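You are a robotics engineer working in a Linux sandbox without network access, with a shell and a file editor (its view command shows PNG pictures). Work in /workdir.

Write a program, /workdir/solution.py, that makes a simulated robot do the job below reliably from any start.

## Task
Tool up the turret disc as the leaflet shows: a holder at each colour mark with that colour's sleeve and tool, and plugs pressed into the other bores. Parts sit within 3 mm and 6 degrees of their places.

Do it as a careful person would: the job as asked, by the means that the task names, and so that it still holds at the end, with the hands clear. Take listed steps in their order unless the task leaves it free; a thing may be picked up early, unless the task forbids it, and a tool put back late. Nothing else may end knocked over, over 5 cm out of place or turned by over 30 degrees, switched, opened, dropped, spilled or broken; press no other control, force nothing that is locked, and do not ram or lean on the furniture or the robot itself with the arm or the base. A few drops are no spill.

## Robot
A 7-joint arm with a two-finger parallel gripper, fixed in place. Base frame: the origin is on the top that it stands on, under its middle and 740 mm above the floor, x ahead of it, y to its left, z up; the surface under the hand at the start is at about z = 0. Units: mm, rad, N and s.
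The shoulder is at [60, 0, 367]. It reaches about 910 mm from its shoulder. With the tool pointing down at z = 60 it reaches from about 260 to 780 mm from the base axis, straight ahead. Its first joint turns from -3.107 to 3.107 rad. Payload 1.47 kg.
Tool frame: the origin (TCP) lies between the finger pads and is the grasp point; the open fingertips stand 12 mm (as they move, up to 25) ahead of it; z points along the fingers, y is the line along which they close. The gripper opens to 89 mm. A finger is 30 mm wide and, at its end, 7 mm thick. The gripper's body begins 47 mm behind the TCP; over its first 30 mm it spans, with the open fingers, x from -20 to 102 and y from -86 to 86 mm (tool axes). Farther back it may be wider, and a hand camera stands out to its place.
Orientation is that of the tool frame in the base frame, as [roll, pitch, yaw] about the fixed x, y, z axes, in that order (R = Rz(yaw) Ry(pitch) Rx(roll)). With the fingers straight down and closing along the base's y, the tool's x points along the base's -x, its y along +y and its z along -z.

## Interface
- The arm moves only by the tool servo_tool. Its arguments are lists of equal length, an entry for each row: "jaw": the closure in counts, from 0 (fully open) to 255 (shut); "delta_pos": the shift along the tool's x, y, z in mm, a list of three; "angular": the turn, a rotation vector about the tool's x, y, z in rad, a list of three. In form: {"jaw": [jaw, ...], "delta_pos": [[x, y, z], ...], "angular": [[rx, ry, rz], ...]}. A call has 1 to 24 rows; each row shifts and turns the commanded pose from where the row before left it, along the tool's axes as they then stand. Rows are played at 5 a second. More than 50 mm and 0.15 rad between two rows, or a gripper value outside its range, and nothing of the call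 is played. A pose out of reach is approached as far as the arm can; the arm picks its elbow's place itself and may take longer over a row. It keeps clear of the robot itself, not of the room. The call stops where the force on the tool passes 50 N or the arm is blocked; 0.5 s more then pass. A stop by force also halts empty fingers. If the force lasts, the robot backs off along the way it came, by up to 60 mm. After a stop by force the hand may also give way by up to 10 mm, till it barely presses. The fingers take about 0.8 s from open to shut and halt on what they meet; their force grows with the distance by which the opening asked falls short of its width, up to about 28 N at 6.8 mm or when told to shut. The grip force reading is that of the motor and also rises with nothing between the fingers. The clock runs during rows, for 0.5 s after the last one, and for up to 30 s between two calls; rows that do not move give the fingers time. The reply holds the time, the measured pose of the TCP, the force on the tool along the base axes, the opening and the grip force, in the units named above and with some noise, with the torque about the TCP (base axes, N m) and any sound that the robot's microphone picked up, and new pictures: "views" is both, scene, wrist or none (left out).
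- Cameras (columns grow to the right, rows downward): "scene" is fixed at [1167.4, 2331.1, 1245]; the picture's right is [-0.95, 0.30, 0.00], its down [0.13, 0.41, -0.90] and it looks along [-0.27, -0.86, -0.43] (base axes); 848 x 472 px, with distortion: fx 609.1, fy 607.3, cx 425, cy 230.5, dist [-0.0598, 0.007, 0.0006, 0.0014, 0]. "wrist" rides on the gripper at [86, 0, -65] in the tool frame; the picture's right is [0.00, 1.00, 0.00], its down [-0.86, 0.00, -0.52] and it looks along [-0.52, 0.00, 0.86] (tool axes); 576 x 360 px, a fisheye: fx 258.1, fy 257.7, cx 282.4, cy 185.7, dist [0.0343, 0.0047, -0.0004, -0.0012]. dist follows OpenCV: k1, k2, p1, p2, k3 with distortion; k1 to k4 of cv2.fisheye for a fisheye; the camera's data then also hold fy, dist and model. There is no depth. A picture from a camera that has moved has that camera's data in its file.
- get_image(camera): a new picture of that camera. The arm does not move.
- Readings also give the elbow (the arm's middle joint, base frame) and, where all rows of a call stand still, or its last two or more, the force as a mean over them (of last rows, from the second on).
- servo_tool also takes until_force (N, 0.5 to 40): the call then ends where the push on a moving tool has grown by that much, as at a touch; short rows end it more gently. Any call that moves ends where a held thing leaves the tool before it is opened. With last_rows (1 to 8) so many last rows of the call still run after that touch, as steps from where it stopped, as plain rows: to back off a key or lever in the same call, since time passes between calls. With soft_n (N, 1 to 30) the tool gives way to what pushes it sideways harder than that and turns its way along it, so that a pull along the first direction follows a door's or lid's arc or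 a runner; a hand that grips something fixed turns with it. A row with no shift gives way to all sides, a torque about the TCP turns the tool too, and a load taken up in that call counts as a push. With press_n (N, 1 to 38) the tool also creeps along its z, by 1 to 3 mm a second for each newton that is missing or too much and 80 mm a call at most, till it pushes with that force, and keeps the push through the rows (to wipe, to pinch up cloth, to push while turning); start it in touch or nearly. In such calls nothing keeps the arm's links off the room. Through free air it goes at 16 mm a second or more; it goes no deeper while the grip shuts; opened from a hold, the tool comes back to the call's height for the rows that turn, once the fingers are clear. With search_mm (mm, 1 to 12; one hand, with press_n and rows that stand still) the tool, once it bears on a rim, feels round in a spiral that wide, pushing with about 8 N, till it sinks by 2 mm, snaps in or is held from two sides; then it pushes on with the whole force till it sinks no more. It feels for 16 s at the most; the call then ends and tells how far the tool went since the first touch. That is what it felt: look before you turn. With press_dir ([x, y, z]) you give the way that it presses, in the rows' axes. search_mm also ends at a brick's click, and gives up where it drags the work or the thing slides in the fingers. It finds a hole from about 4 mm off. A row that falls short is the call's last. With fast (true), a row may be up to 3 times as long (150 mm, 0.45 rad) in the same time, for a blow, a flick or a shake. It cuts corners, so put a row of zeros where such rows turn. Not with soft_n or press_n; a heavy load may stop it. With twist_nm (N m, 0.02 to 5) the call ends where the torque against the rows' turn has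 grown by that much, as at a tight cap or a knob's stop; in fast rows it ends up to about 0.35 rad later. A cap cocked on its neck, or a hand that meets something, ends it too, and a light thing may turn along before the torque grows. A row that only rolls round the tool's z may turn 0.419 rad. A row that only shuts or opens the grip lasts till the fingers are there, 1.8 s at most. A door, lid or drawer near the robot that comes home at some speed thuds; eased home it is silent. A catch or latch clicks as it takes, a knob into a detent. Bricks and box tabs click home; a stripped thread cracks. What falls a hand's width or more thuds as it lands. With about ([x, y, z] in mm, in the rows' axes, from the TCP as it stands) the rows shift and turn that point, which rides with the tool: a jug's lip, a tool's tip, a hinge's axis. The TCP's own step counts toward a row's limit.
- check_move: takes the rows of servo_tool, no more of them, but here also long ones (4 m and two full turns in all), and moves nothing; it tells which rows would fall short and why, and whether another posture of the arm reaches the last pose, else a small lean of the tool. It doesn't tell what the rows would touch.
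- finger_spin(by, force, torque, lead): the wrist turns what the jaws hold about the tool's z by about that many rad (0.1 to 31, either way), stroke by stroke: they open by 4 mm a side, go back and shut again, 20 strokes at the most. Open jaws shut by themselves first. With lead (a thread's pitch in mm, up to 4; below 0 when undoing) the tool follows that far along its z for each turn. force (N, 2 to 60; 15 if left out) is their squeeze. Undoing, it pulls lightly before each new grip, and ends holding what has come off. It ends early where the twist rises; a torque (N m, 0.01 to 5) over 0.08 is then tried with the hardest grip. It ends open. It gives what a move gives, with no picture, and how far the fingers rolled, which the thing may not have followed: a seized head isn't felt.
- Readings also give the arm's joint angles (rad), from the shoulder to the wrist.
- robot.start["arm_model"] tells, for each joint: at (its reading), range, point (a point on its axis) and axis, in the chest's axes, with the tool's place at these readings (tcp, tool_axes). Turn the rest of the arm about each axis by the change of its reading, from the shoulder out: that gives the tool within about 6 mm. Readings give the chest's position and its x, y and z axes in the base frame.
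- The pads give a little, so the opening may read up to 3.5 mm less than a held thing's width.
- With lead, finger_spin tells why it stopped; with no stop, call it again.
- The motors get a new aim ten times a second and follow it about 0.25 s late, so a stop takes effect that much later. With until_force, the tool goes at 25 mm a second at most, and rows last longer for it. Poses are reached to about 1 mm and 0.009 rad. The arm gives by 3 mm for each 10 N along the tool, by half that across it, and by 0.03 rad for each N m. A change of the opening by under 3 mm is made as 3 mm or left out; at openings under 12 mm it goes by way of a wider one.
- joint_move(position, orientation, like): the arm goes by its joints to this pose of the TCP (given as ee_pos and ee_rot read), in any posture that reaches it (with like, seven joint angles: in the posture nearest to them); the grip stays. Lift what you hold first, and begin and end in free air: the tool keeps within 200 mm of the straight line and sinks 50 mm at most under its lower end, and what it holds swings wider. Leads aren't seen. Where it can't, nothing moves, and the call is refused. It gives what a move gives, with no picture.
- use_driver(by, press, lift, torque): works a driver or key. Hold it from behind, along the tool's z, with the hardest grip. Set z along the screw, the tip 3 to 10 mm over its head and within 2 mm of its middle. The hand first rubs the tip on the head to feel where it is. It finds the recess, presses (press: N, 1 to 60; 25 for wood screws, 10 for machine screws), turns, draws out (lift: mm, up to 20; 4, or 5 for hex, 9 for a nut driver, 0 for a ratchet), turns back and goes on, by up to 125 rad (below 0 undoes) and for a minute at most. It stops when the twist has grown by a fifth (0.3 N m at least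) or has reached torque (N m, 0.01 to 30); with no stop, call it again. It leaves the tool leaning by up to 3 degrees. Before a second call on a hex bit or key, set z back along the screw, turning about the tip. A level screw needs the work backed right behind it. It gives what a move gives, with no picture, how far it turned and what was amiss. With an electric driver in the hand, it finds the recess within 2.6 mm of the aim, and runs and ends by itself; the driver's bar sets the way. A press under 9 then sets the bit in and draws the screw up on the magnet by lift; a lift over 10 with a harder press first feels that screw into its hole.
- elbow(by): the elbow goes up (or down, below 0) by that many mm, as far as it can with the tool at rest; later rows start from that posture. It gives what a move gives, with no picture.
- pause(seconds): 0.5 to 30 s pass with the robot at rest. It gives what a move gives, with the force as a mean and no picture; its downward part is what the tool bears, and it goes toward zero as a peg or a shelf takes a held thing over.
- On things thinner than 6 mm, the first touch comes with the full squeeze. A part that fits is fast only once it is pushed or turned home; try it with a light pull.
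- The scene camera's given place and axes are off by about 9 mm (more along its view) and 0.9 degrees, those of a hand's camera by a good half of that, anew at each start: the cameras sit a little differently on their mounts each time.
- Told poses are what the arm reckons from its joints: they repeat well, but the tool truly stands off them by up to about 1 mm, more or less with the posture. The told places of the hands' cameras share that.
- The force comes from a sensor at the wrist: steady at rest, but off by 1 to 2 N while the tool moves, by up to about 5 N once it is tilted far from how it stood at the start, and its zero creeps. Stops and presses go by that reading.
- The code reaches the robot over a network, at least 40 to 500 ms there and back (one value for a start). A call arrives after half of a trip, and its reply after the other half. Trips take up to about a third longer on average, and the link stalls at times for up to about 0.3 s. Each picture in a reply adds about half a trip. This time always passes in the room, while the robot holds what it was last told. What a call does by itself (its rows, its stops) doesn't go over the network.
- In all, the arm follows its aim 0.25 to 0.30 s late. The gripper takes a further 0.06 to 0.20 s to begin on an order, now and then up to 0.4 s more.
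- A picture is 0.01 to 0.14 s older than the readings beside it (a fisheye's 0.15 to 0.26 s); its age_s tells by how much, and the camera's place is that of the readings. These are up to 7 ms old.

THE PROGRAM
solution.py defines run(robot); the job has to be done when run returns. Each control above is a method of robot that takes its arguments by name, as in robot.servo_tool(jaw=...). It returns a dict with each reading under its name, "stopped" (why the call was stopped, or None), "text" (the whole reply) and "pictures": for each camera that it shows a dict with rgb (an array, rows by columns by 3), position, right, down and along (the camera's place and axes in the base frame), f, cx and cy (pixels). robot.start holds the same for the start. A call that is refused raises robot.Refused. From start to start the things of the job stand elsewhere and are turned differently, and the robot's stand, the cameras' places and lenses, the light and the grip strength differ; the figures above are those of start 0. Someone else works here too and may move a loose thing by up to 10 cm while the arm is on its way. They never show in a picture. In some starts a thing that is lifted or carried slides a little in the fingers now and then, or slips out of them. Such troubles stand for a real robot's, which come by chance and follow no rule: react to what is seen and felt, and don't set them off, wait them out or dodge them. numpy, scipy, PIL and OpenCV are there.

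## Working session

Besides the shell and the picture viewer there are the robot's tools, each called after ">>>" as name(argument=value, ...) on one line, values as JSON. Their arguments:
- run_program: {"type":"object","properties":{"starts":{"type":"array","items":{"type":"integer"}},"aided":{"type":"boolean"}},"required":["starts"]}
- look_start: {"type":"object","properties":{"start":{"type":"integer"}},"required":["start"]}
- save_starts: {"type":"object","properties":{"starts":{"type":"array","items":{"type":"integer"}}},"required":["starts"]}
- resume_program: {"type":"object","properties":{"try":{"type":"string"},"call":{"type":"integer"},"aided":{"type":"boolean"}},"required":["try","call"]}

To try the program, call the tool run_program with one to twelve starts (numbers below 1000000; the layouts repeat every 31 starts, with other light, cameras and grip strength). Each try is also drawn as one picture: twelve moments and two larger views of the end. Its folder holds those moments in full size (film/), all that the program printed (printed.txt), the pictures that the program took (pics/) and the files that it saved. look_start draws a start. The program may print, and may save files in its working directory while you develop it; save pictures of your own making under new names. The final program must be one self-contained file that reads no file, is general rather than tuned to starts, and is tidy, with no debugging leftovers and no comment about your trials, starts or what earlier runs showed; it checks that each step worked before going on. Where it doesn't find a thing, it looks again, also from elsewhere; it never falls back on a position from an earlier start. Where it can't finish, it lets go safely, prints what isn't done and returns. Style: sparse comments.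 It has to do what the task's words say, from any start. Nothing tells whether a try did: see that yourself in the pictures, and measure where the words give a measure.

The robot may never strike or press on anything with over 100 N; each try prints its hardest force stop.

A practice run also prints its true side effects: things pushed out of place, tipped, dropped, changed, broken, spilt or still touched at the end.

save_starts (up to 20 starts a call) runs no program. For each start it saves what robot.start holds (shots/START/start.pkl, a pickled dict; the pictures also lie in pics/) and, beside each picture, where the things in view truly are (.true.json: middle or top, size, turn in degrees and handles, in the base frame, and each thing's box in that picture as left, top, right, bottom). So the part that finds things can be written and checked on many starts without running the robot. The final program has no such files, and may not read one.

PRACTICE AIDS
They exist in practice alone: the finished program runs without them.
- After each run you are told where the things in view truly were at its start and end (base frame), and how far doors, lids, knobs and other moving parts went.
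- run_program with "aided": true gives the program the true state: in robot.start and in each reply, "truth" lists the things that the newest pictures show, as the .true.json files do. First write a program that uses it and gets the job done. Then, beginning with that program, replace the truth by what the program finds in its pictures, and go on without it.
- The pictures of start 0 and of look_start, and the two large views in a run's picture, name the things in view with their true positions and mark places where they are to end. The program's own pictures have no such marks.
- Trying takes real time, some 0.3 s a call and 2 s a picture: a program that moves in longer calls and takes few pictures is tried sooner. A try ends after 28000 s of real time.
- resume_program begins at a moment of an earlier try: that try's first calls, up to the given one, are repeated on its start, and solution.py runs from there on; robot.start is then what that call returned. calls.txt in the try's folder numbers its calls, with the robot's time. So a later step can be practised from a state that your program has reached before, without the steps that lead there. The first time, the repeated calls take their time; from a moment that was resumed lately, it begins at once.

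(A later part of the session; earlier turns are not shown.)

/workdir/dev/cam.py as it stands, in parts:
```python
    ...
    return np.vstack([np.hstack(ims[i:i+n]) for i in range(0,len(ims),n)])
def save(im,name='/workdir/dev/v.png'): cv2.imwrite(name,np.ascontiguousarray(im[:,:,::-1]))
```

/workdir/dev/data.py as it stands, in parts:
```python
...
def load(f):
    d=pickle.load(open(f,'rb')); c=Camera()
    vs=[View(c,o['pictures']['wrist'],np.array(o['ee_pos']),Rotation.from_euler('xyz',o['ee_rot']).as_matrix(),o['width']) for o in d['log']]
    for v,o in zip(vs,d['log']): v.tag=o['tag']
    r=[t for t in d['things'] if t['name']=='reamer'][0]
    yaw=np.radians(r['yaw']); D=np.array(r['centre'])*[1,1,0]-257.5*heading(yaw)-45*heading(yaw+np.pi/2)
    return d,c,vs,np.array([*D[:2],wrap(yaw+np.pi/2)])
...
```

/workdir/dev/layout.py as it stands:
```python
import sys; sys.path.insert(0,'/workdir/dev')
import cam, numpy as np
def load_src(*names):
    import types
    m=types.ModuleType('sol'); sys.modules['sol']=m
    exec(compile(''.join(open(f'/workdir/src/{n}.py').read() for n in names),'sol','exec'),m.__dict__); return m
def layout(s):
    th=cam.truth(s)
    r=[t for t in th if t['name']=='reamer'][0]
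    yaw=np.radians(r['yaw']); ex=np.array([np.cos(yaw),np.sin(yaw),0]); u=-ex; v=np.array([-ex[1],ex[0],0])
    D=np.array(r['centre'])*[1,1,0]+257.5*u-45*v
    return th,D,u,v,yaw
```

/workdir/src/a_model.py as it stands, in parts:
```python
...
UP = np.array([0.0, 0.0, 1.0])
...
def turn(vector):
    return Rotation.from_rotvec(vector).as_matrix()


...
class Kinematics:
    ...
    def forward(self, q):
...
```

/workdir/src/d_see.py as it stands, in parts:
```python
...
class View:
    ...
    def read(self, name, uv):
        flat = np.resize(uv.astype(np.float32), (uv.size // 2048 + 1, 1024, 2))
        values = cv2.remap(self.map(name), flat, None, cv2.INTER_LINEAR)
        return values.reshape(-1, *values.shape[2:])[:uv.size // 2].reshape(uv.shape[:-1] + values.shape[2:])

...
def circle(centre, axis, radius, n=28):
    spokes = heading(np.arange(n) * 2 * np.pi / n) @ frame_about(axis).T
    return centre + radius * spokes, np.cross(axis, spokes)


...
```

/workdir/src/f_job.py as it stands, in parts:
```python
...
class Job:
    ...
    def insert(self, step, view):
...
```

```bash
cd /workdir && cat src/e_find.py; cat dev/probe.py; cat dev/hook.py
```

```text
# ---------------------------------------------------------------- the bench and what is fixed on it

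def find_bench(views, disc):
    """The outline of the wooden top, as a convex polygon."""
    grid = ground(disc.pose, 900, 8)
    wood = (mean_likeness(views, 'wood', grid)[0] > 0.3).astype(np.uint8)
    _, labels, sizes, _ = cv2.connectedComponentsWithStats(cv2.morphologyEx(wood, cv2.MORPH_OPEN, np.ones((3, 3))))
    top = np.isin(labels, np.flatnonzero(sizes[:, cv2.CC_STAT_AREA] > 400)) & (labels > 0)
    if not top.any():
        raise Trouble('the bench is not to be seen')
    return cv2.convexHull(grid[top][:, :2].astype(np.float32))[:, 0]


def inside(polygon, points):
    sides = np.roll(polygon, -1, 0) - polygon
    gaps = points[..., None, :2] - polygon
    return (sides[:, 0] * gaps[..., 1] - sides[:, 1] * gaps[..., 0] >= 0).all(-1)


def rectangle(centre, along, across, spacing):
    """Points on a rectangle with the given half sides, and its tangents there."""
    points, tangents = [], []
    for a, b in ((along, across), (across, -along), (-along, -across), (-across, along)):
        shares = np.linspace(-0.9, 0.9, int(2 * np.linalg.norm(a) / spacing) + 1)[:, None]
        points.append(centre + b + shares * a)
        tangents.append(np.tile(unit(a), (len(shares), 1)))
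    return np.concatenate(points), np.concatenate(tangents)


def find_pale_panel(views, solids, bench, centre, along, across, yaws, step=6):
    """The pose (x, y, yaw) of a pale rectangle, whose middle and half sides are given in its own frame."""
    grid = ground(bench.mean(0), 750, step)
    on_top, layers = inside(bench, grid), {}

    def layer(z):
        z = int(round(z / 4) * 4)
        if z not in layers:
            layers[z] = np.zeros(on_top.shape, np.float32)
            layers[z][on_top] = mean_likeness(views, 'pale', grid[on_top] + z * UP, solids)[0]
        return layers[z]

    def border(margin):
        return rectangle(centre, along + margin * unit(along), across + margin * unit(across), np.linalg.norm(across) / 2)[0]

    best = (-np.inf, None)
    for yaw in yaws:
        inner, outer = (np.mean([shifted(layer(p[2]), p / step) for p in border(margin) @ turn(yaw * UP).T], 0)
                        for margin in (-7, 9))
        score = inner - outer
        at = np.unravel_index(score.argmax(), score.shape)
        if score[at] > best[0]:
            best = (score[at], np.array([*grid[at][:2], yaw]))
    points, tangents = rectangle(centre, along, across, 10)

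    def outline(view, x):
        seen = view.sees(on_bench(x, points), solids)
        return points[seen], tangents[seen]

    pose, fit = fit_edges(views, outline, on_bench, best[1], np.array([6, 6, 0.04]), (4, 3, 2, 2))
    return pose, min(best[0], fit)


def find_leaflet(views, solids, bench, disc):
    across, slope, _ = leaflet_axes(0).T
    back = np.arctan2(*(disc.pose[:2] - [60, 0])[::-1])
    return find_pale_panel(views, solids, bench, slope * LEAFLET_HEIGHT / 2, across * LEAFLET_HALF,
                           slope * LEAFLET_HEIGHT / 2, back + np.radians(np.arange(-180, 180, 3)))


def find_rack(views, solids, bench, half):
    return find_pale_panel(views, solids, bench, RACK_TOP * UP, np.array([half[0], 0, 0]), np.array([0, half[1], 0]),
                           np.radians(np.arange(0, 180, 3)))


def back_wall(bench, disc, leaflet):
    """A solid beyond the edge of the bench that lies behind the leaflet."""
    yaw = disc.pose[2] + np.round(wrap(leaflet[2] - disc.pose[2]) / (np.pi / 2)) * np.pi / 2
    depth = (bench @ heading(yaw)[:2]).max()
    return block(*(heading(yaw) * (depth + 290))[:2], yaw, 300, 2000, 0, 700)


# ---------------------------------------------------------------- loose parts

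def part_outline(part, eye):
    """The silhouettes and rims of a part that an eye sees, with their tangents."""
    kind, axis = part.kind, part.axis
    height = (eye - part.foot) @ axis
    toward = eye - part.at(height)
    distance, toward = np.linalg.norm(toward) + 1e-6, unit(toward)
    pointed = kind.group == 'tool'
    rims, pieces = [(kind.length, kind.bore, height > kind.length, False)], []
    for s0, s1, r in kind.sections:
        rims += [(s0, r - 0.4, height < s0, True), (s1, 0 if pointed else r - 0.2, height > s1, True)]
        shown = (s1 - s0) * distance / np.hypot(distance, height)
        s = np.linspace(s0 + 2, s1 - (7 if pointed else 2), int(shown / 2.5))[:, None]
        for side in (-1, 1) if distance > 1.2 * r else ():
            spoke = r / distance * toward + side * np.sqrt(1 - (r / distance) ** 2) * np.cross(axis, toward)
            pieces.append((part.at(s) + r * spoke, np.tile(axis, (len(s), 1))))
    if pointed and kind.colour != 'white':
        rims += [(s, kind.radius, False, True) for s in kind.painted]
    for s, r, whole, near_half in rims:
        points, tangents = circle(part.at(s), axis, r, int(2.5 * r) + 1)
        shown = (whole | near_half & ((points - part.at(s)) @ toward > r * r / distance)) & (r > 0)
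        pieces.append((points[shown], tangents[shown]))
    points, tangents = (np.concatenate(column) for column in zip(*pieces))
    shown = ~np.any([solid.hides(points, eye, 0.8) for solid in part.solids()], 0)
    return points[shown], tangents[shown]


def fit_part(part, views, solids, spread, spans, frame=np.eye(3)):
    """The part moved onto its edges; spread tells how far it may shift along and turn about the frame's axes."""
    pivot = part.head

    def motion(x):
        R = turn(frame @ x[3:])
        return pivot - R @ pivot + frame @ x[:3], R

    def put(x, points):
        shift, R = motion(x)
        return points @ R.T + shift

    def outline(view, x):
        shift, R = motion(x)
        points, tangents = part_outline(part, (view.eye - shift) @ R)
        seen = view.sees(put(x, points), solids, 0.5)
        return points[seen], tangents[seen]

    x, score = fit_edges(views, outline, put, np.zeros(6), spread, spans)
    fitted = part.moved(*motion(x))
    fitted.score = score
    return fitted


def paint_of(part, views, solids):
    """How much more of its colour the painted stretch has than its surroundings, and in how many views it shows."""
    kind, shares = part.kind, []
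    s0, s1 = kind.painted
    bodies = [rod(part.foot, part.axis, max(a, s0), min(b, s1), r) for a, b, r in kind.sections if b > s0]
    ticks = np.linspace(-1.25, 1.25, 15) * np.hypot(kind.radius, (s1 - s0) / 2)
    plane = np.stack(np.meshgrid(ticks, ticks, [0]), -1).reshape(-1, 3)
    for view in views:
        toward = unit(view.eye - part.head)
        rays = part.head + plane @ frame_about(toward).T - view.eye
        share = 1.2 * kind.radius / np.linalg.norm(part.head - view.eye)
        seen = view.sees(view.eye + (1 - share) * rays, solids)
        painted = np.any([body.hides(view.eye + 2 * rays, view.eye, 0) for body in bodies], 0)
        if (view.eye - part.at(s0)) @ part.axis < 0 < s0:
            painted &= ~rod(part.foot, part.axis, 0, s0, kind.sections[0][2]).hides(view.eye + 2 * rays, view.eye, 0)
        if (seen & painted).sum() > 0.4 * painted.sum() and (seen & ~painted).any():
            colour = view.read(kind.colour, view.project(view.eye + rays))
            shares.append(colour[seen & painted].mean() - colour[seen & ~painted].mean())
    return (float(np.mean(shares)) if shares else 0.0), len(shares)


def colour_spots(kind, views, solids, bench, count):
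    """Places where the views agree on the kind's colour, the best first."""
    radius = kind.radius
    grid = ground(bench.mean(0), 800, 5)
    on_top, spots = inside(bench, grid), []
    for z in (12, 33, 57, 82) if radius > 12 else (8, 20, 33, 45, 57, 74):
        votes = np.zeros(on_top.shape, np.float32)
        votes[on_top] = mean_likeness(views, kind.colour, grid[on_top] + z * UP, doubt=0.8)[0]
        likely = votes > 0.04
        votes[likely] = mean_likeness(views, kind.colour, grid[likely] + z * UP, solids, 0.8)[0]
        votes = cv2.GaussianBlur(votes, (0, 0), radius / 11) - 0.8 * cv2.GaussianBlur(votes, (0, 0), radius / 3)
        peaks = (votes == cv2.dilate(votes, np.ones((7, 7)))) & (votes > 0.05)
        spots += list(zip(votes[peaks], grid[peaks] + z * UP))
    cube = np.stack(np.meshgrid(*[np.linspace(-1.2, 1.2, 7)] * 3), -1).reshape(-1, 3)
    kernel, chosen = np.exp(-(cube ** 2).sum(1)), []
    for _, spot in sorted(spots, key=lambda s: -s[0])[:8 * count]:
        for _ in range(4):
            weights = kernel * mean_likeness(views, kind.colour, spot + radius * cube, solids)[0] ** 3
            spot = spot + radius * (weights @ cube) / (weights.sum() + 1e-6)
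        if clearance(spot[None, None], solids + [BENCH])[0] > 2 and all(np.linalg.norm(spot - c) > radius for c in chosen):
            chosen.append(spot)
    return chosen[:count]


def plausible(part, solids):
    """Whether a part rests on something and, but for its shank, stays out of other things."""
    points = part.points()
    above_shank = (points - part.foot) @ part.axis > (part.kind.mouth_z - part.kind.seat_z if part.upright else -1)
    return (points[:, 2].min() > -5 and clearance(points[None], solids + [BENCH])[0] < 4
            and clearance(points[above_shank][None], solids)[0] > -4)


def settled(part, solids):
    """An upright part at the height of what it stands on or in."""
    ring = circle(part.foot * [1, 1, 0], UP, 9, 8)[0][:, None]
    levels = [z for z in (0, 4, 8, RACK_TOP, DISC_TOP)
              if np.abs(clearance(ring + (z + 1) * UP, solids + [BENCH]) - 1).min() < 0.1]
    levels += [RACK_FLOOR] * (RACK_TOP in levels) + [part.kind.seat_z] * (DISC_TOP in levels)
    rise = min((z - part.foot[2] for z in levels), key=abs, default=0.0)
    return part.moved(rise * UP * (abs(rise) < 5), np.eye(3))


def judged(part, views, solids):
    """The part with a score that also reckons with its colour and its footing."""
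    paint = paint_of(part, views, solids)[0]
    coloured = 1.0 if part.kind.group == 'tool' else ramp(paint, 0.08, 0.3)
    return Part(part.kind, part.foot, part.axis, (part.score + 0.25 * paint) * coloured * plausible(part, solids))


def nearest_views(spot, views, solids, count=7):
    return sorted((v for v in views if v.sees(spot[None], solids)[0]), key=lambda v: np.linalg.norm(v.eye - spot))[:count]


def refit(part, views, solids):
    """A part that should be within a few millimetres of where it was."""
    spread = [2.5, 2.5, 0, 0, 0, 0] if part.upright else [2.5, 2.5, 0.7, 0.03, 0.03, 0.12]
    return judged(fit_part(part, views, solids, spread, (7, 5, 3, 2, 2)), views, solids)


def upright_at(kind, spot, views, solids):
    part = fit_part(Part(kind, spot - kind.middle * UP), views, solids, [5, 5, 5, 0, 0, 0], (6, 4, 3, 2))
    return judged(fit_part(settled(part, solids), views, solids, [2, 2, 0, 0, 0, 0], (2, 2)), views, solids)


def toppled_at(kind, spot, views, solids):
    """The best fit of a part that lies, leans or stands on its head."""
    axes = [np.cos(rise) * heading(yaw) + np.sin(rise) * UP for rise in np.radians([-30, -7, 7, 25, 50])
            for yaw in np.radians(np.arange(0, 360, 8 if kind.group == 'tool' else 15))] + [-UP]
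    parts = [Part(kind, spot - kind.middle * axis, axis) for axis in axes]
    lowest = [part.points()[:, 2].min() for part in parts]
    parts = [part.moved(-z * UP * (z < 8), np.eye(3)) for part, z in zip(parts, lowest) if z > -8]
    for keep, size, spans in ((14, 0.05, (4,)), (4, 0.1, (4, 3)), (1, 0.1, (3, 2, 2))):
        fits = [fit_part(part, views[:4 if keep > 9 else 7], solids, [4, 4, 2, size, size, size], spans) for part in parts]
        parts = sorted((judged(fit, views[:5], solids) for fit in fits), key=lambda part: -part.score)[:keep]
    return parts[0]


def part_at(kind, spot, views, solids):
    """The best fit of a part whose colour is at the spot."""
    views = nearest_views(spot, views, solids)
    upright = upright_at(kind, spot, views, solids)
    if upright.score > 0.72:
        return upright
    toppled = toppled_at(kind, spot, views, solids)
    return toppled if toppled.score > upright.score + 0.04 else upright


def find_parts(kind, count, views, solids, bench):
    found = []
    for spot in colour_spots(kind, views, solids, bench, count + 3):
        others = solids + solids_of(found)
        if len(found) < count and clearance(spot[None, None], others)[0] > 2:
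            part = part_at(kind, spot, views, others)
            if part.score > 0.4:
                found.append(part)
    return found


def find_racked_tools(kinds, rack, views, solids):
    """The tools that stand in the rack, whichever way round that is."""
    choices = []
    for yaw in (rack[2], rack[2] + np.pi):
        guesses = [Part(kind, on_bench([*rack[:2], yaw], np.array([*TOOL_HOLES[kind.name], RACK_FLOOR]))) for kind in kinds]
        choices.append([])
        for guess in guesses:
            others = solids + solids_of(guesses, guess)
            choices[-1].append(refit(guess, nearest_views(guess.head, views, others), others))
    return [tool for tool in max(choices, key=lambda tools: sum(tool.score for tool in tools)) if tool.score > 0.4]


# ---------------------------------------------------------------- close work

def held_in_view(view, held):
    """A held part, in the tool frame, as a view shows it. It can only have slid or turned between the pads."""
    def fit(guess, shift, tilt, spans):
        part = fit_part(guess.moved(view.position, view.rotation), [view], (), [shift, 0.4, shift, 0.004, tilt, 0.004],
                        spans, view.rotation)
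        part.score += 0.25 * paint_of(part, [view], ())[0]
        return in_tool(part, view.position, view.rotation)

    best = fit(held, 0.7, 0.012, (5, 3, 2, 2))
    if best.score < 0.8:
        pivot = held.at(np.clip((15 * UP - held.foot) @ held.axis, *held.kind.grip))
        guesses = [held.moved(pivot - R @ pivot + [x, 0, z], R) for x in (-4, 0, 4) for z in (-4, 0, 4, 8, 13, 19)
                   for R in turn(np.outer([-0.3, -0.12, 0, 0.12, 0.3], [0, 1, 0]))]
        guesses = sorted((fit(guess, 2, 0.06, (7, 4)) for guess in guesses), key=lambda part: -part.score)
        slid = max((fit(guess, 2, 0.06, (3, 2, 2)) for guess in guesses[:5]), key=lambda part: part.score)
        if slid.score > best.score + 0.1:
            best = slid
    return best


def drift_in_view(view, disc, seated, solids, spot):
    """How far from its reckoned place a spot on the disc appears, going by the rims and the seated parts."""
    taken = {bore for _, bore in seated}
    rims, tangents = disc.outline([k for k in range(8) if k not in taken])
    pieces = [(on_bench(disc.pose, rims), tangents @ turn(disc.pose[2] * UP).T)]
    pieces += [part_outline(part, view.eye) for part in seated.values()]
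    points, tangents = (np.concatenate(column) for column in zip(*pieces))
    seen = view.sees(points, solids)
    x, score = fit_edges([view], lambda *_: (points[seen] - spot, tangents[seen]), lambda x, p: spot + on_bench(x, p),
                         np.zeros(4), [1.5, 1.5, 0.006, 0.8], (5, 3, 2, 2))
    return x[[0, 1, 3]] * (score > 0.3)


import pickle
def run(robot):
    arm = Arm(robot); kin = arm.kin; pl = Planner(kin); log = []
    rng = np.random.default_rng(int(abs(arm.position[0]) * 10))
    arm.slide(np.array([*arm.position[:2], 400]), step=40)
    q0 = np.array([0, -0.6, 0, 2.6, 0, 1.1, 0]); arm.swing(q0); arm.open_to(35)
    arm.swing(np.array([0.1, -0.5, 0, 2.95, 0, 0.7, 0]))
    fails = 0; good = [arm.joints]
    for n in range(420):
        q = arm.joints + rng.normal(0, 1, (1500, 7)) * [0.25, 0.12, 0.3, 0.08, 0.35, 0.2, 0.4]
        q[:, 3] = np.minimum(q[:, 3], 3.12)
        q = q[((q > kin.low + 0.03) & (q < kin.high - 0.03)).all(1)]
        p, R, pts, ax = kin.forward(q)
        r = np.hypot(p[:, 0] - 60, p[:, 1]); wr = np.hypot(pts[:, 5, 0] - 60, pts[:, 5, 1])
        ok = (np.abs(np.arctan2(p[:, 1], p[:, 0] - 60) - 0.2) < 0.5) & (r < 280) & (r > 120) & (p[:, 2] > 50) & (p[:, 2] < 230) & (R[:, 2, 2] < -0.75) & (wr < (175 if n % 3 else 145))
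        ok &= (np.abs(q[:, 2]) < 1.5) & (np.abs(q[:, 6]) < 2.5)
        q, p, R = q[ok], p[ok], R[ok]
        if len(q):
            ok = pl.hand_room(p, R, 35, [BENCH], spacing=16) > 12
            q, p, R = q[ok], p[ok], R[ok]
        if not len(q) or fails > 5:
            q = good[rng.integers(max(0, len(good) - 6), len(good))][None]; p, R = kin.forward(q)[:2]; fails = 0
        before = arm.joints
        try:
            arm.note(robot.joint_move(position=p[0].tolist(), orientation=Rotation.from_matrix(R[0]).as_euler('xyz').tolist(), like=q[0].tolist()))
            log.append((before, q[0], arm.joints, arm.stopped)); fails = 0; good.append(arm.joints)
        except robot.Refused as e:
            log.append((before, q[0], None, str(e))); fails += 1
    pickle.dump(dict(log=log, start={k: v for k, v in robot.start.items() if k != 'pictures'}), open('probe.pkl', 'wb'))
    print(len(log), sum(l[2] is None for l in log), {l[3] for l in log})


# DEV HOOKS
import pickle, time, traceback, functools
_log = open('log.txt', 'w'); _J = []; _views = []; _n = [0]; _t0 = time.time()
np.set_printoptions(suppress=True, linewidth=250, precision=1)
def _say(*a):
    t = _J[0].arm.reply['time'] if _J else 0
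    print('%4d %6.1f' % (_n[0], t), *a, file=_log, flush=True)
def _p(p):
    return 'None' if p is None else '%s f%s a%s s%.2f' % (p.kind.name, p.foot, np.array2string(p.axis, precision=3), p.score)
def _wrap(owner, name, after=None, before=None):
    f = getattr(owner, name) if not isinstance(owner, dict) else owner[name]
    def g(*a, **k):
        if before: before(*a, **k)
        t = time.time()
        try: r = f(*a, **k)
        except Trouble as e:
            _say('  !!', name, e); raise
        if after: after(r, time.time() - t, *a, **k)
        return r
    if isinstance(owner, dict): owner[name] = g
    else: setattr(owner, name, g)
_note = Arm.note
def _noted(self, reply):
    _note(self, reply)
    if _J: _n[0] += 1
    heard = [l for l in reply.get('text', '').split('\n') if l.startswith('heard') or 'short' in l]
    if self.stopped or heard: _say('    stop:', (self.stopped or '')[:110], heard, self.position, 'F', self.force, 'w', self.width)
Arm.note = _noted
_wrap(Job, '__init__', lambda r, dt, s, *a: _J.append(s))
def _looked(v, dt, s):
    _views.append(dict(n=_n[0], pic=v.lens, position=v.position, rotation=v.rotation, width=v.width, truth=s.arm.reply.get('truth'),
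                       held=s.held and (s.held.kind.name, s.held.foot, s.held.axis), seated=[(k.name, b) for k, b in s.seated],
                       loose=[(p.kind.name, p.foot, p.axis) for p in s.loose]))
    v.number = len(_views) - 1
_wrap(Job, 'look', _looked)
_wrap(Job, 'explore', lambda r, dt, s: _say('explored %.0fs' % dt, s.disc.pose, s.camera.mount[:3], np.degrees(s.camera.mount[3:])))
_wrap(Job, 'find_loose', lambda r, dt, s, v: _say('loose %.0fs' % dt, r, len(v), *['\n        ' + _p(p) for p in s.loose]))
_wrap(Job, 'fit', lambda r, dt, s, step, **k: _say('fit done %.0fs' % dt), lambda s, step, **k: _say('== STEP', step[0].name, step[1]))
def _r(r): return 'yaw %.0f tz %s w %.0f lift %.0f c %.1f q %s out %s away %s' % (np.degrees(np.arctan2(r.rotation[1, 0], r.rotation[0, 0])), r.rotation[:, 2], r.width, r.lift, r.cost, r.joints, r.out, r.away)
_wrap(Job, 'pick', before=lambda s, m, w: _say('pick', _p(m.part), '\n        held', _p(m.held), 'short %.1f cost %.1f' % (shortfall(m.held), m.cost), '\n        pick', _r(m.pick), '\n        put ', _r(m.put)))
_wrap(Job, 'plan_move', lambda r, dt, *a: dt > 5 and _say('  plan %.0fs' % dt, r and r.cost))
_wrap(globals(), 'refit', lambda r, dt, p, vs, so: len(vs) == 1 and _say('  refit v%d' % vs[0].number, p.kind.name, r.head - p.head, 'ang %.1f' % np.degrees(angle_between(r.axis, p.axis)), '%.2f' % r.score))
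_wrap(globals(), 'held_in_view', lambda r, dt, v, h: _say('  held v%d' % v.number, 'dfoot', r.foot - h.foot, 'dhead', r.head - h.head, 'ang %.1f' % np.degrees(np.cross(h.axis, r.axis)[1]), '%.2f' % r.score, 'w', v.width, '%.0fs' % dt))
_wrap(globals(), 'drift_in_view', lambda r, dt, v, *a: _say('  drift v%d' % v.number, r))
_wrap(Job, 'insert', lambda r, dt, s, step, v: _say('  inserted foot', s.held.moved(s.arm.position, s.arm.rotation).foot - s.seat(step).foot, 'F', s.arm.force))
_wrap(Job, 'press_home', lambda r, dt, *a: _say('  pressed, proud %.1f' % r))
_wrap(Job, 'standing_proud', lambda r, dt, *a: _say('  seen proud %.1f' % r))
_wrap(Job, 'review', lambda r, dt, s, v: _say('review', len(s.seated)))
_wrap(Job, 'survey', before=lambda s: _say('SURVEY'))
_wrap(Job, 'set_down', before=lambda s, m: _say('set down', _p(m.target)))
_wrap(Arm, 'press', lambda r, dt, s, *a, **k: _say('    press', a, k, s.position, 'F', s.force))
_wrap(Arm, 'swing', lambda r, dt, s, g: np.abs(s.joints - g).max() > 0.25 and _say('    swing off', s.joints, g))
_run = run
def run(robot):
    try: _run(robot)
    except BaseException:
        _say(traceback.format_exc()); raise
    finally:
        s = _J[0]; _say('END %.0fs' % (time.time() - _t0))
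        pickle.dump(dict(views=_views, mount=s.camera.mount, gain=s.camera.gain, disc=s.disc and (s.disc.pose, s.disc.marks), bench=s.bench, rack=s.tool_rack,
                         fixtures=[(f.centre, f.axes, f.half, f.round, f.margin) for f in s.fixtures], start={k: v for k, v in robot.start.items() if k != 'pictures'}), open('views.pkl', 'wb'))
```

```bash
cd /workdir; ls dev; cat dev/feas.py; cat dev/edit.py
```

```text
base.py
build.sh
cam.py
collect.py
cs.py
data.py
edit.py
f1.txt
f2.txt
feas.py
fit0.py
hook.py
layout.py
m1.py
m2.py
m3.py
m4.py
m5.py
m6.py
p25.pkl
probe.py
rv.py
scene_close.png
t1.py
t2.py
t3.py
t4.py
t5.py
t6.py
t7.py
t8.py
tight.py
v.png
w.png
wrist_all0.png
wrist_all1.png
wrist_all2.png
from layout import *
import time
S=load_src('a_model','b_plan'); globals().update({k:v for k,v in vars(S).items() if not k.startswith('__')})
K={k.name:k for k in (PLUG,HOLDER)+SLEEVES+TOOLS}
for s in map(int,sys.argv[1:]):
    th,D,u,v,yaw=layout(s); st=cam.start(s); pl=Planner(Kinematics(st))
    parts=[Part(K[t['name']],np.array([*t['centre'][:2],t['foot_top_z'][0]])) for t in th if t['name'] in K and not t['tilt']]
    for nm,uu in (('blue sleeve',-340),('green sleeve',-285)):
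        if not any(t['name']==nm for t in th): parts.append(Part(K[nm],D+uu*u-25*v+6*UP))
    fix=disc_solids(*D[:2],yaw+np.pi/2)+rack_solids(*(D-285*u+10*v)[:2],yaw,TOOL_RACK)+rack_solids(*(D+260*u+50*v)[:2],yaw,HOLDER_RACK)
    for t in th:
        if t['name']=='leaflet':
            ly=np.radians(t['yaw'])+np.pi/2; fix+=leaflet_solids(*(np.array(t['centre'])-96*heading(ly))[:2],ly)
    for p in parts:
        if p.kind.group=='sleeve' and np.hypot(p.foot[0]-60,p.foot[1])>260 or p.kind.group=='tool' and np.hypot(p.foot[0]-60,p.foot[1])>240: continue
        if p.kind.group in('plug','holder') and np.hypot(p.foot[0]-60,p.foot[1])<760: continue
        t0=time.time()
        sol=fix+[x for q in parts if q is not p and not(p.kind.group=='tool' and q.kind.group!='tool') for x in q.solids(0.5)]
        best=None; bc=30
        for g in grasps_for(p.kind):
            if g.cost>=bc-2: break
            r=pl.reach(g.held,p,sol,22 if p.foot[2]==6 else 6,bc-g.cost-0.3)
            if r: best=(g,r); bc=g.cost+r.cost
        if best:
            g,r=best; print(s,p.kind.name,p.foot.round(),'lean %.0f'%np.degrees(np.arcsin(g.held.axis[0])),'x %.0f'%g.held.head[0],'yaw %.0f'%np.degrees(np.arctan2(r.rotation[1,0],r.rotation[0,0])),'w %.0f cost %.1f %.1f'%(r.width,r.cost,bc),r.joints.round(2),r.out.round(2),r.away.round(2),'%.0fs'%(time.time()-t0),end=' ')
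            t0=time.time(); q=pl.kin.inverse(r.position+r.lift*UP+BACK_OFF*r.away,r.rotation,r.joints[None],15,0)[0][0]
            try: print(len(pl.route(q,np.array(st['joint angles']),28,g.held,sol)),'%.1fs'%(time.time()-t0),flush=True)
            except Trouble as e: print(e,flush=True)
        else: print(s,p.kind.name,p.foot.round(),'NONE','%.0fs'%(time.time()-t0),flush=True)
def edit(p,*pairs):
    p='/workdir/src/'+p+'.py'
    s=open(p).read()
    for a,b in pairs:
        assert s.count(a)==1,(p,a,s.count(a))
        s=s.replace(a,b)
    open(p,'w').write(s)
```

```bash
cd /workdir && cat > dev/pa.py <<'EOF'
import pickle, numpy as np, sys
np.set_printoptions(suppress=True, linewidth=200, precision=2)
exec(open('src/a_model.py').read()+open('src/b_plan.py').read())
D=[]
for s in (13,18,23):
    d=pickle.load(open(f'runs/013_start{s}/probe.pkl','rb'))
    kin=Kinematics(d['start'])
    for b,q,r,t in d['log']:
        D.append((s,kin,b,q,r,t))
    print(s, {l[3] for l in d['log']})
    print(kin.points, kin.axes, kin.zero)
off=[np.abs(r-q).max() for s,k,b,q,r,t in D if r is not None]
print(np.percentile(off,[10,50,75,90,95,99]))
EOF
python3 dev/pa.py
```

```text
13 {None, 'it found no way there; nothing moved'}
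[[  60.    -0.1  366.9]
 [  60.    -0.1  366.9]
 [  23.7   42.1  654.6]
 [  71.4   22.3  663.5]
 [ 369.3 -117.7  540.9]
 [ 369.3 -117.7  540.9]
 [ 437.3 -151.6  443.9]] [[ 0.    0.    1.  ]
 [ 0.76  0.65  0.  ]
 [-0.12  0.14  0.98]
 [ 0.4   0.91 -0.08]
 [ 0.75 -0.37 -0.55]
 [ 0.45  0.89  0.  ]
 [ 0.    0.   -1.  ]] [-0.86 -0.19  0.46  2.32  0.1   0.99  2.68]
18 {None, 'it found no way there; nothing moved'}
[[  60.1    0.1  367. ]
 [  60.1    0.1  367. ]
 [  35.  -211.5  568.1]
 [  82.4 -199.2  587. ]
 [ 385.   -22.   605.7]
 [ 385.   -22.   605.7]
 [ 444.7   25.3  508.9]] [[ 0.    0.    1.  ]
 [-0.99  0.12  0.  ]
 [-0.09 -0.72  0.69]
 [-0.42  0.65  0.63]
 [ 0.78  0.62 -0.12]
 [-0.62  0.78 -0.  ]
 [ 0.    0.   -1.  ]] [ 1.45 -0.81 -1.05  2.21 -0.69  1.45 -2.47]
23 {None, 'it found no way there; nothing moved'}
[[  60.2   -0.1  367. ]
 [  60.2   -0.1  367. ]
 [  27.1   78.1  647.5]
 [  50.4   33.6  662.6]
 [ 204.6 -269.8  575.9]
 [ 204.6 -269.8  575.9]
 [ 238.6 -337.7  478.9]] [[ 0.    0.    1.  ]
 [ 0.92  0.39  0.  ]
 [-0.11  0.27  0.96]
 [ 0.89  0.46 -0.02]
 [ 0.4  -0.8  -0.45]
 [ 0.89  0.45  0.  ]
 [ 0.    0.   -1.  ]] [-1.17 -0.29  0.08  2.34  0.03  1.1   2.03]
[0.01 0.02 0.05 0.12 0.17 0.31]
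```

```bash
cd /workdir && cat >> dev/pa.py <<'EOF'
import matplotlib; matplotlib.use('Agg'); import matplotlib.pyplot as plt
rows=[]
for s,kin,b,q,r,t in D:
    lab = 2 if r is None else (1 if np.abs(r-q).max()>0.1 else 0)
    for qq,l in ([(q,lab)]+([(r,0)] if lab==1 else [])):
        p,R,pts,ax=(a[0] for a in kin.forward(qq[None]))
        F=turn(qq[0]*UP)
        o=pts[0]*[1,1,0]
        loc=lambda x:(x-o)@F
        rows.append((l,qq,loc(pts[5]),loc(pts[6]),loc(p),loc(p+R@[95,0,-85]),pts[5]-o,p-o,loc(p-150*R[:,2])))
L=np.array([r[0] for r in rows]); Q=np.array([r[1] for r in rows]); W,J7,T,C,Wb,Tb,B=(np.array([r[k] for r in rows]) for k in range(2,9))
fig,a=plt.subplots(3,3,figsize=(16,14)); a=a.ravel(); col=np.array(['g','orange','r'])[L]
hy=lambda X:np.hypot(X[:,0],X[:,1])
for ax,(x,y,n) in zip(a,[(hy(W),W[:,2],'wrist r,z'),(W[:,0],W[:,1],'wrist xy link1'),(hy(W),Q[:,3],'wrist r, J4'),(Q[:,4],Q[:,5],'J5 J6'),(hy(C),C[:,2],'cam r z'),(hy(B),B[:,2],'body r z'),(Q[:,2],Q[:,3],'J3 J4'),(Q[:,5],Q[:,6],'J6 J7'),(hy(J7),hy(W),'j7 r, wr')]):
    ax.scatter(x,y,c=col,s=10); ax.set_title(n)
plt.tight_layout(); plt.savefig('dev/v.png',dpi=80)
EOF
python3 dev/pa.py | tail -1
```

```text
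[0.01 0.02 0.05 0.12 0.17 0.31]Traceback (most recent call last):
  File "/workdir/dev/pa.py", line 14, in <module>
    import matplotlib; matplotlib.use('Agg'); import matplotlib.pyplot as plt
    ^^^^^^^^^^^^^^^^^
ModuleNotFoundError: No module named 'matplotlib'
```

View /workdir/dev/v.png

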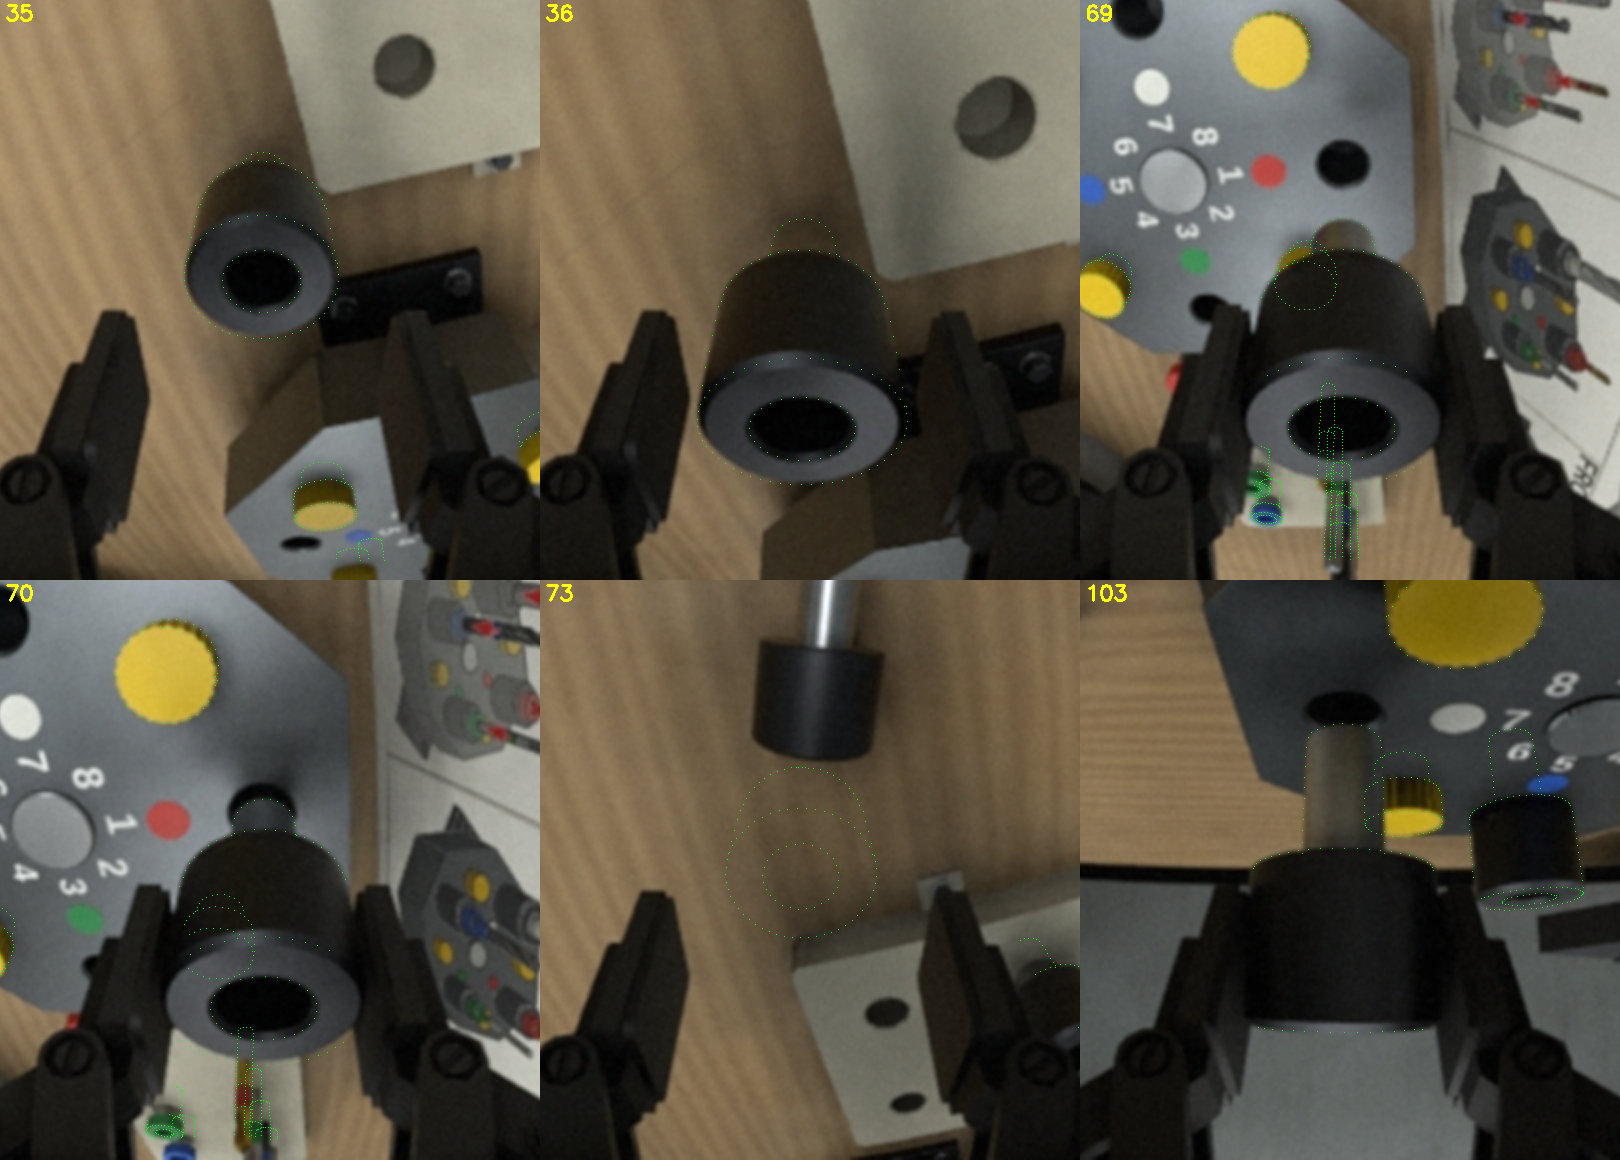

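```bash
cd /workdir && cat > dev/plot.py <<'EOF'
import cv2, numpy as np
def scatter(panels, labels, cols=3, size=480, out='/workdir/dev/v.png'):
    C=[(0,160,0),(0,165,255),(0,0,255),(255,0,0)]
    ims=[]
    for x,y,n in panels:
        im=np.full((size,size,3),255,np.uint8)
        x0,x1,y0,y1=x.min(),x.max(),y.min(),y.max()
        px=(40+(x-x0)/(x1-x0)*(size-55)).astype(int); py=(size-25-(y-y0)/(y1-y0)*(size-50)).astype(int)
        for k in range(5):
            u=int(40+k/4*(size-55)); v=int(size-25-k/4*(size-50))
            cv2.line(im,(u,25),(u,size-25),(220,220,220)); cv2.line(im,(40,v),(size-15,v),(220,220,220))
            cv2.putText(im,'%.3g'%(x0+k/4*(x1-x0)),(u-15,size-8),0,0.4,(0,0,0)); cv2.putText(im,'%.3g'%(y0+k/4*(y1-y0)),(0,v+4),0,0.4,(0,0,0))
        for i in np.argsort(labels,kind='stable'): cv2.circle(im,(px[i],py[i]),2,C[labels[i]],-1)
        cv2.putText(im,n,(50,16),0,0.55,(0,0,0)); ims.append(im)
    while len(ims)%cols: ims.append(ims[0]*0+255)
    cv2.imwrite(out,np.vstack([np.hstack(ims[i:i+cols]) for i in range(0,len(ims),cols)]))
EOF
python3 - <<'EOF'
s=open('dev/pa.py').read()
s=s.replace("import matplotlib; matplotlib.use('Agg'); import matplotlib.pyplot as plt","sys.path.insert(0,'dev'); from plot import scatter")
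i=s.index("fig,a=")
s=s[:i]+"""hy=lambda X:np.hypot(X[:,0],X[:,1])
if __name__=='__main__': scatter([(hy(W),W[:,2],'wrist r,z'),(W[:,0],W[:,1],'wrist xy link1'),(hy(W),Q[:,3],'wrist r, J4'),(Q[:,4],Q[:,5],'J5 J6'),(hy(C),C[:,2],'cam r z'),(hy(B),B[:,2],'body r z'),(Q[:,2],Q[:,3],'J3 J4'),(Q[:,5],Q[:,6],'J6 J7'),(hy(J7),hy(W),'j7 r, wr')],L)
"""
open('dev/pa.py','w').write(s)
EOF
python3 dev/pa.py | tail -1
```

```text
[0.01 0.02 0.05 0.12 0.17 0.31]
```

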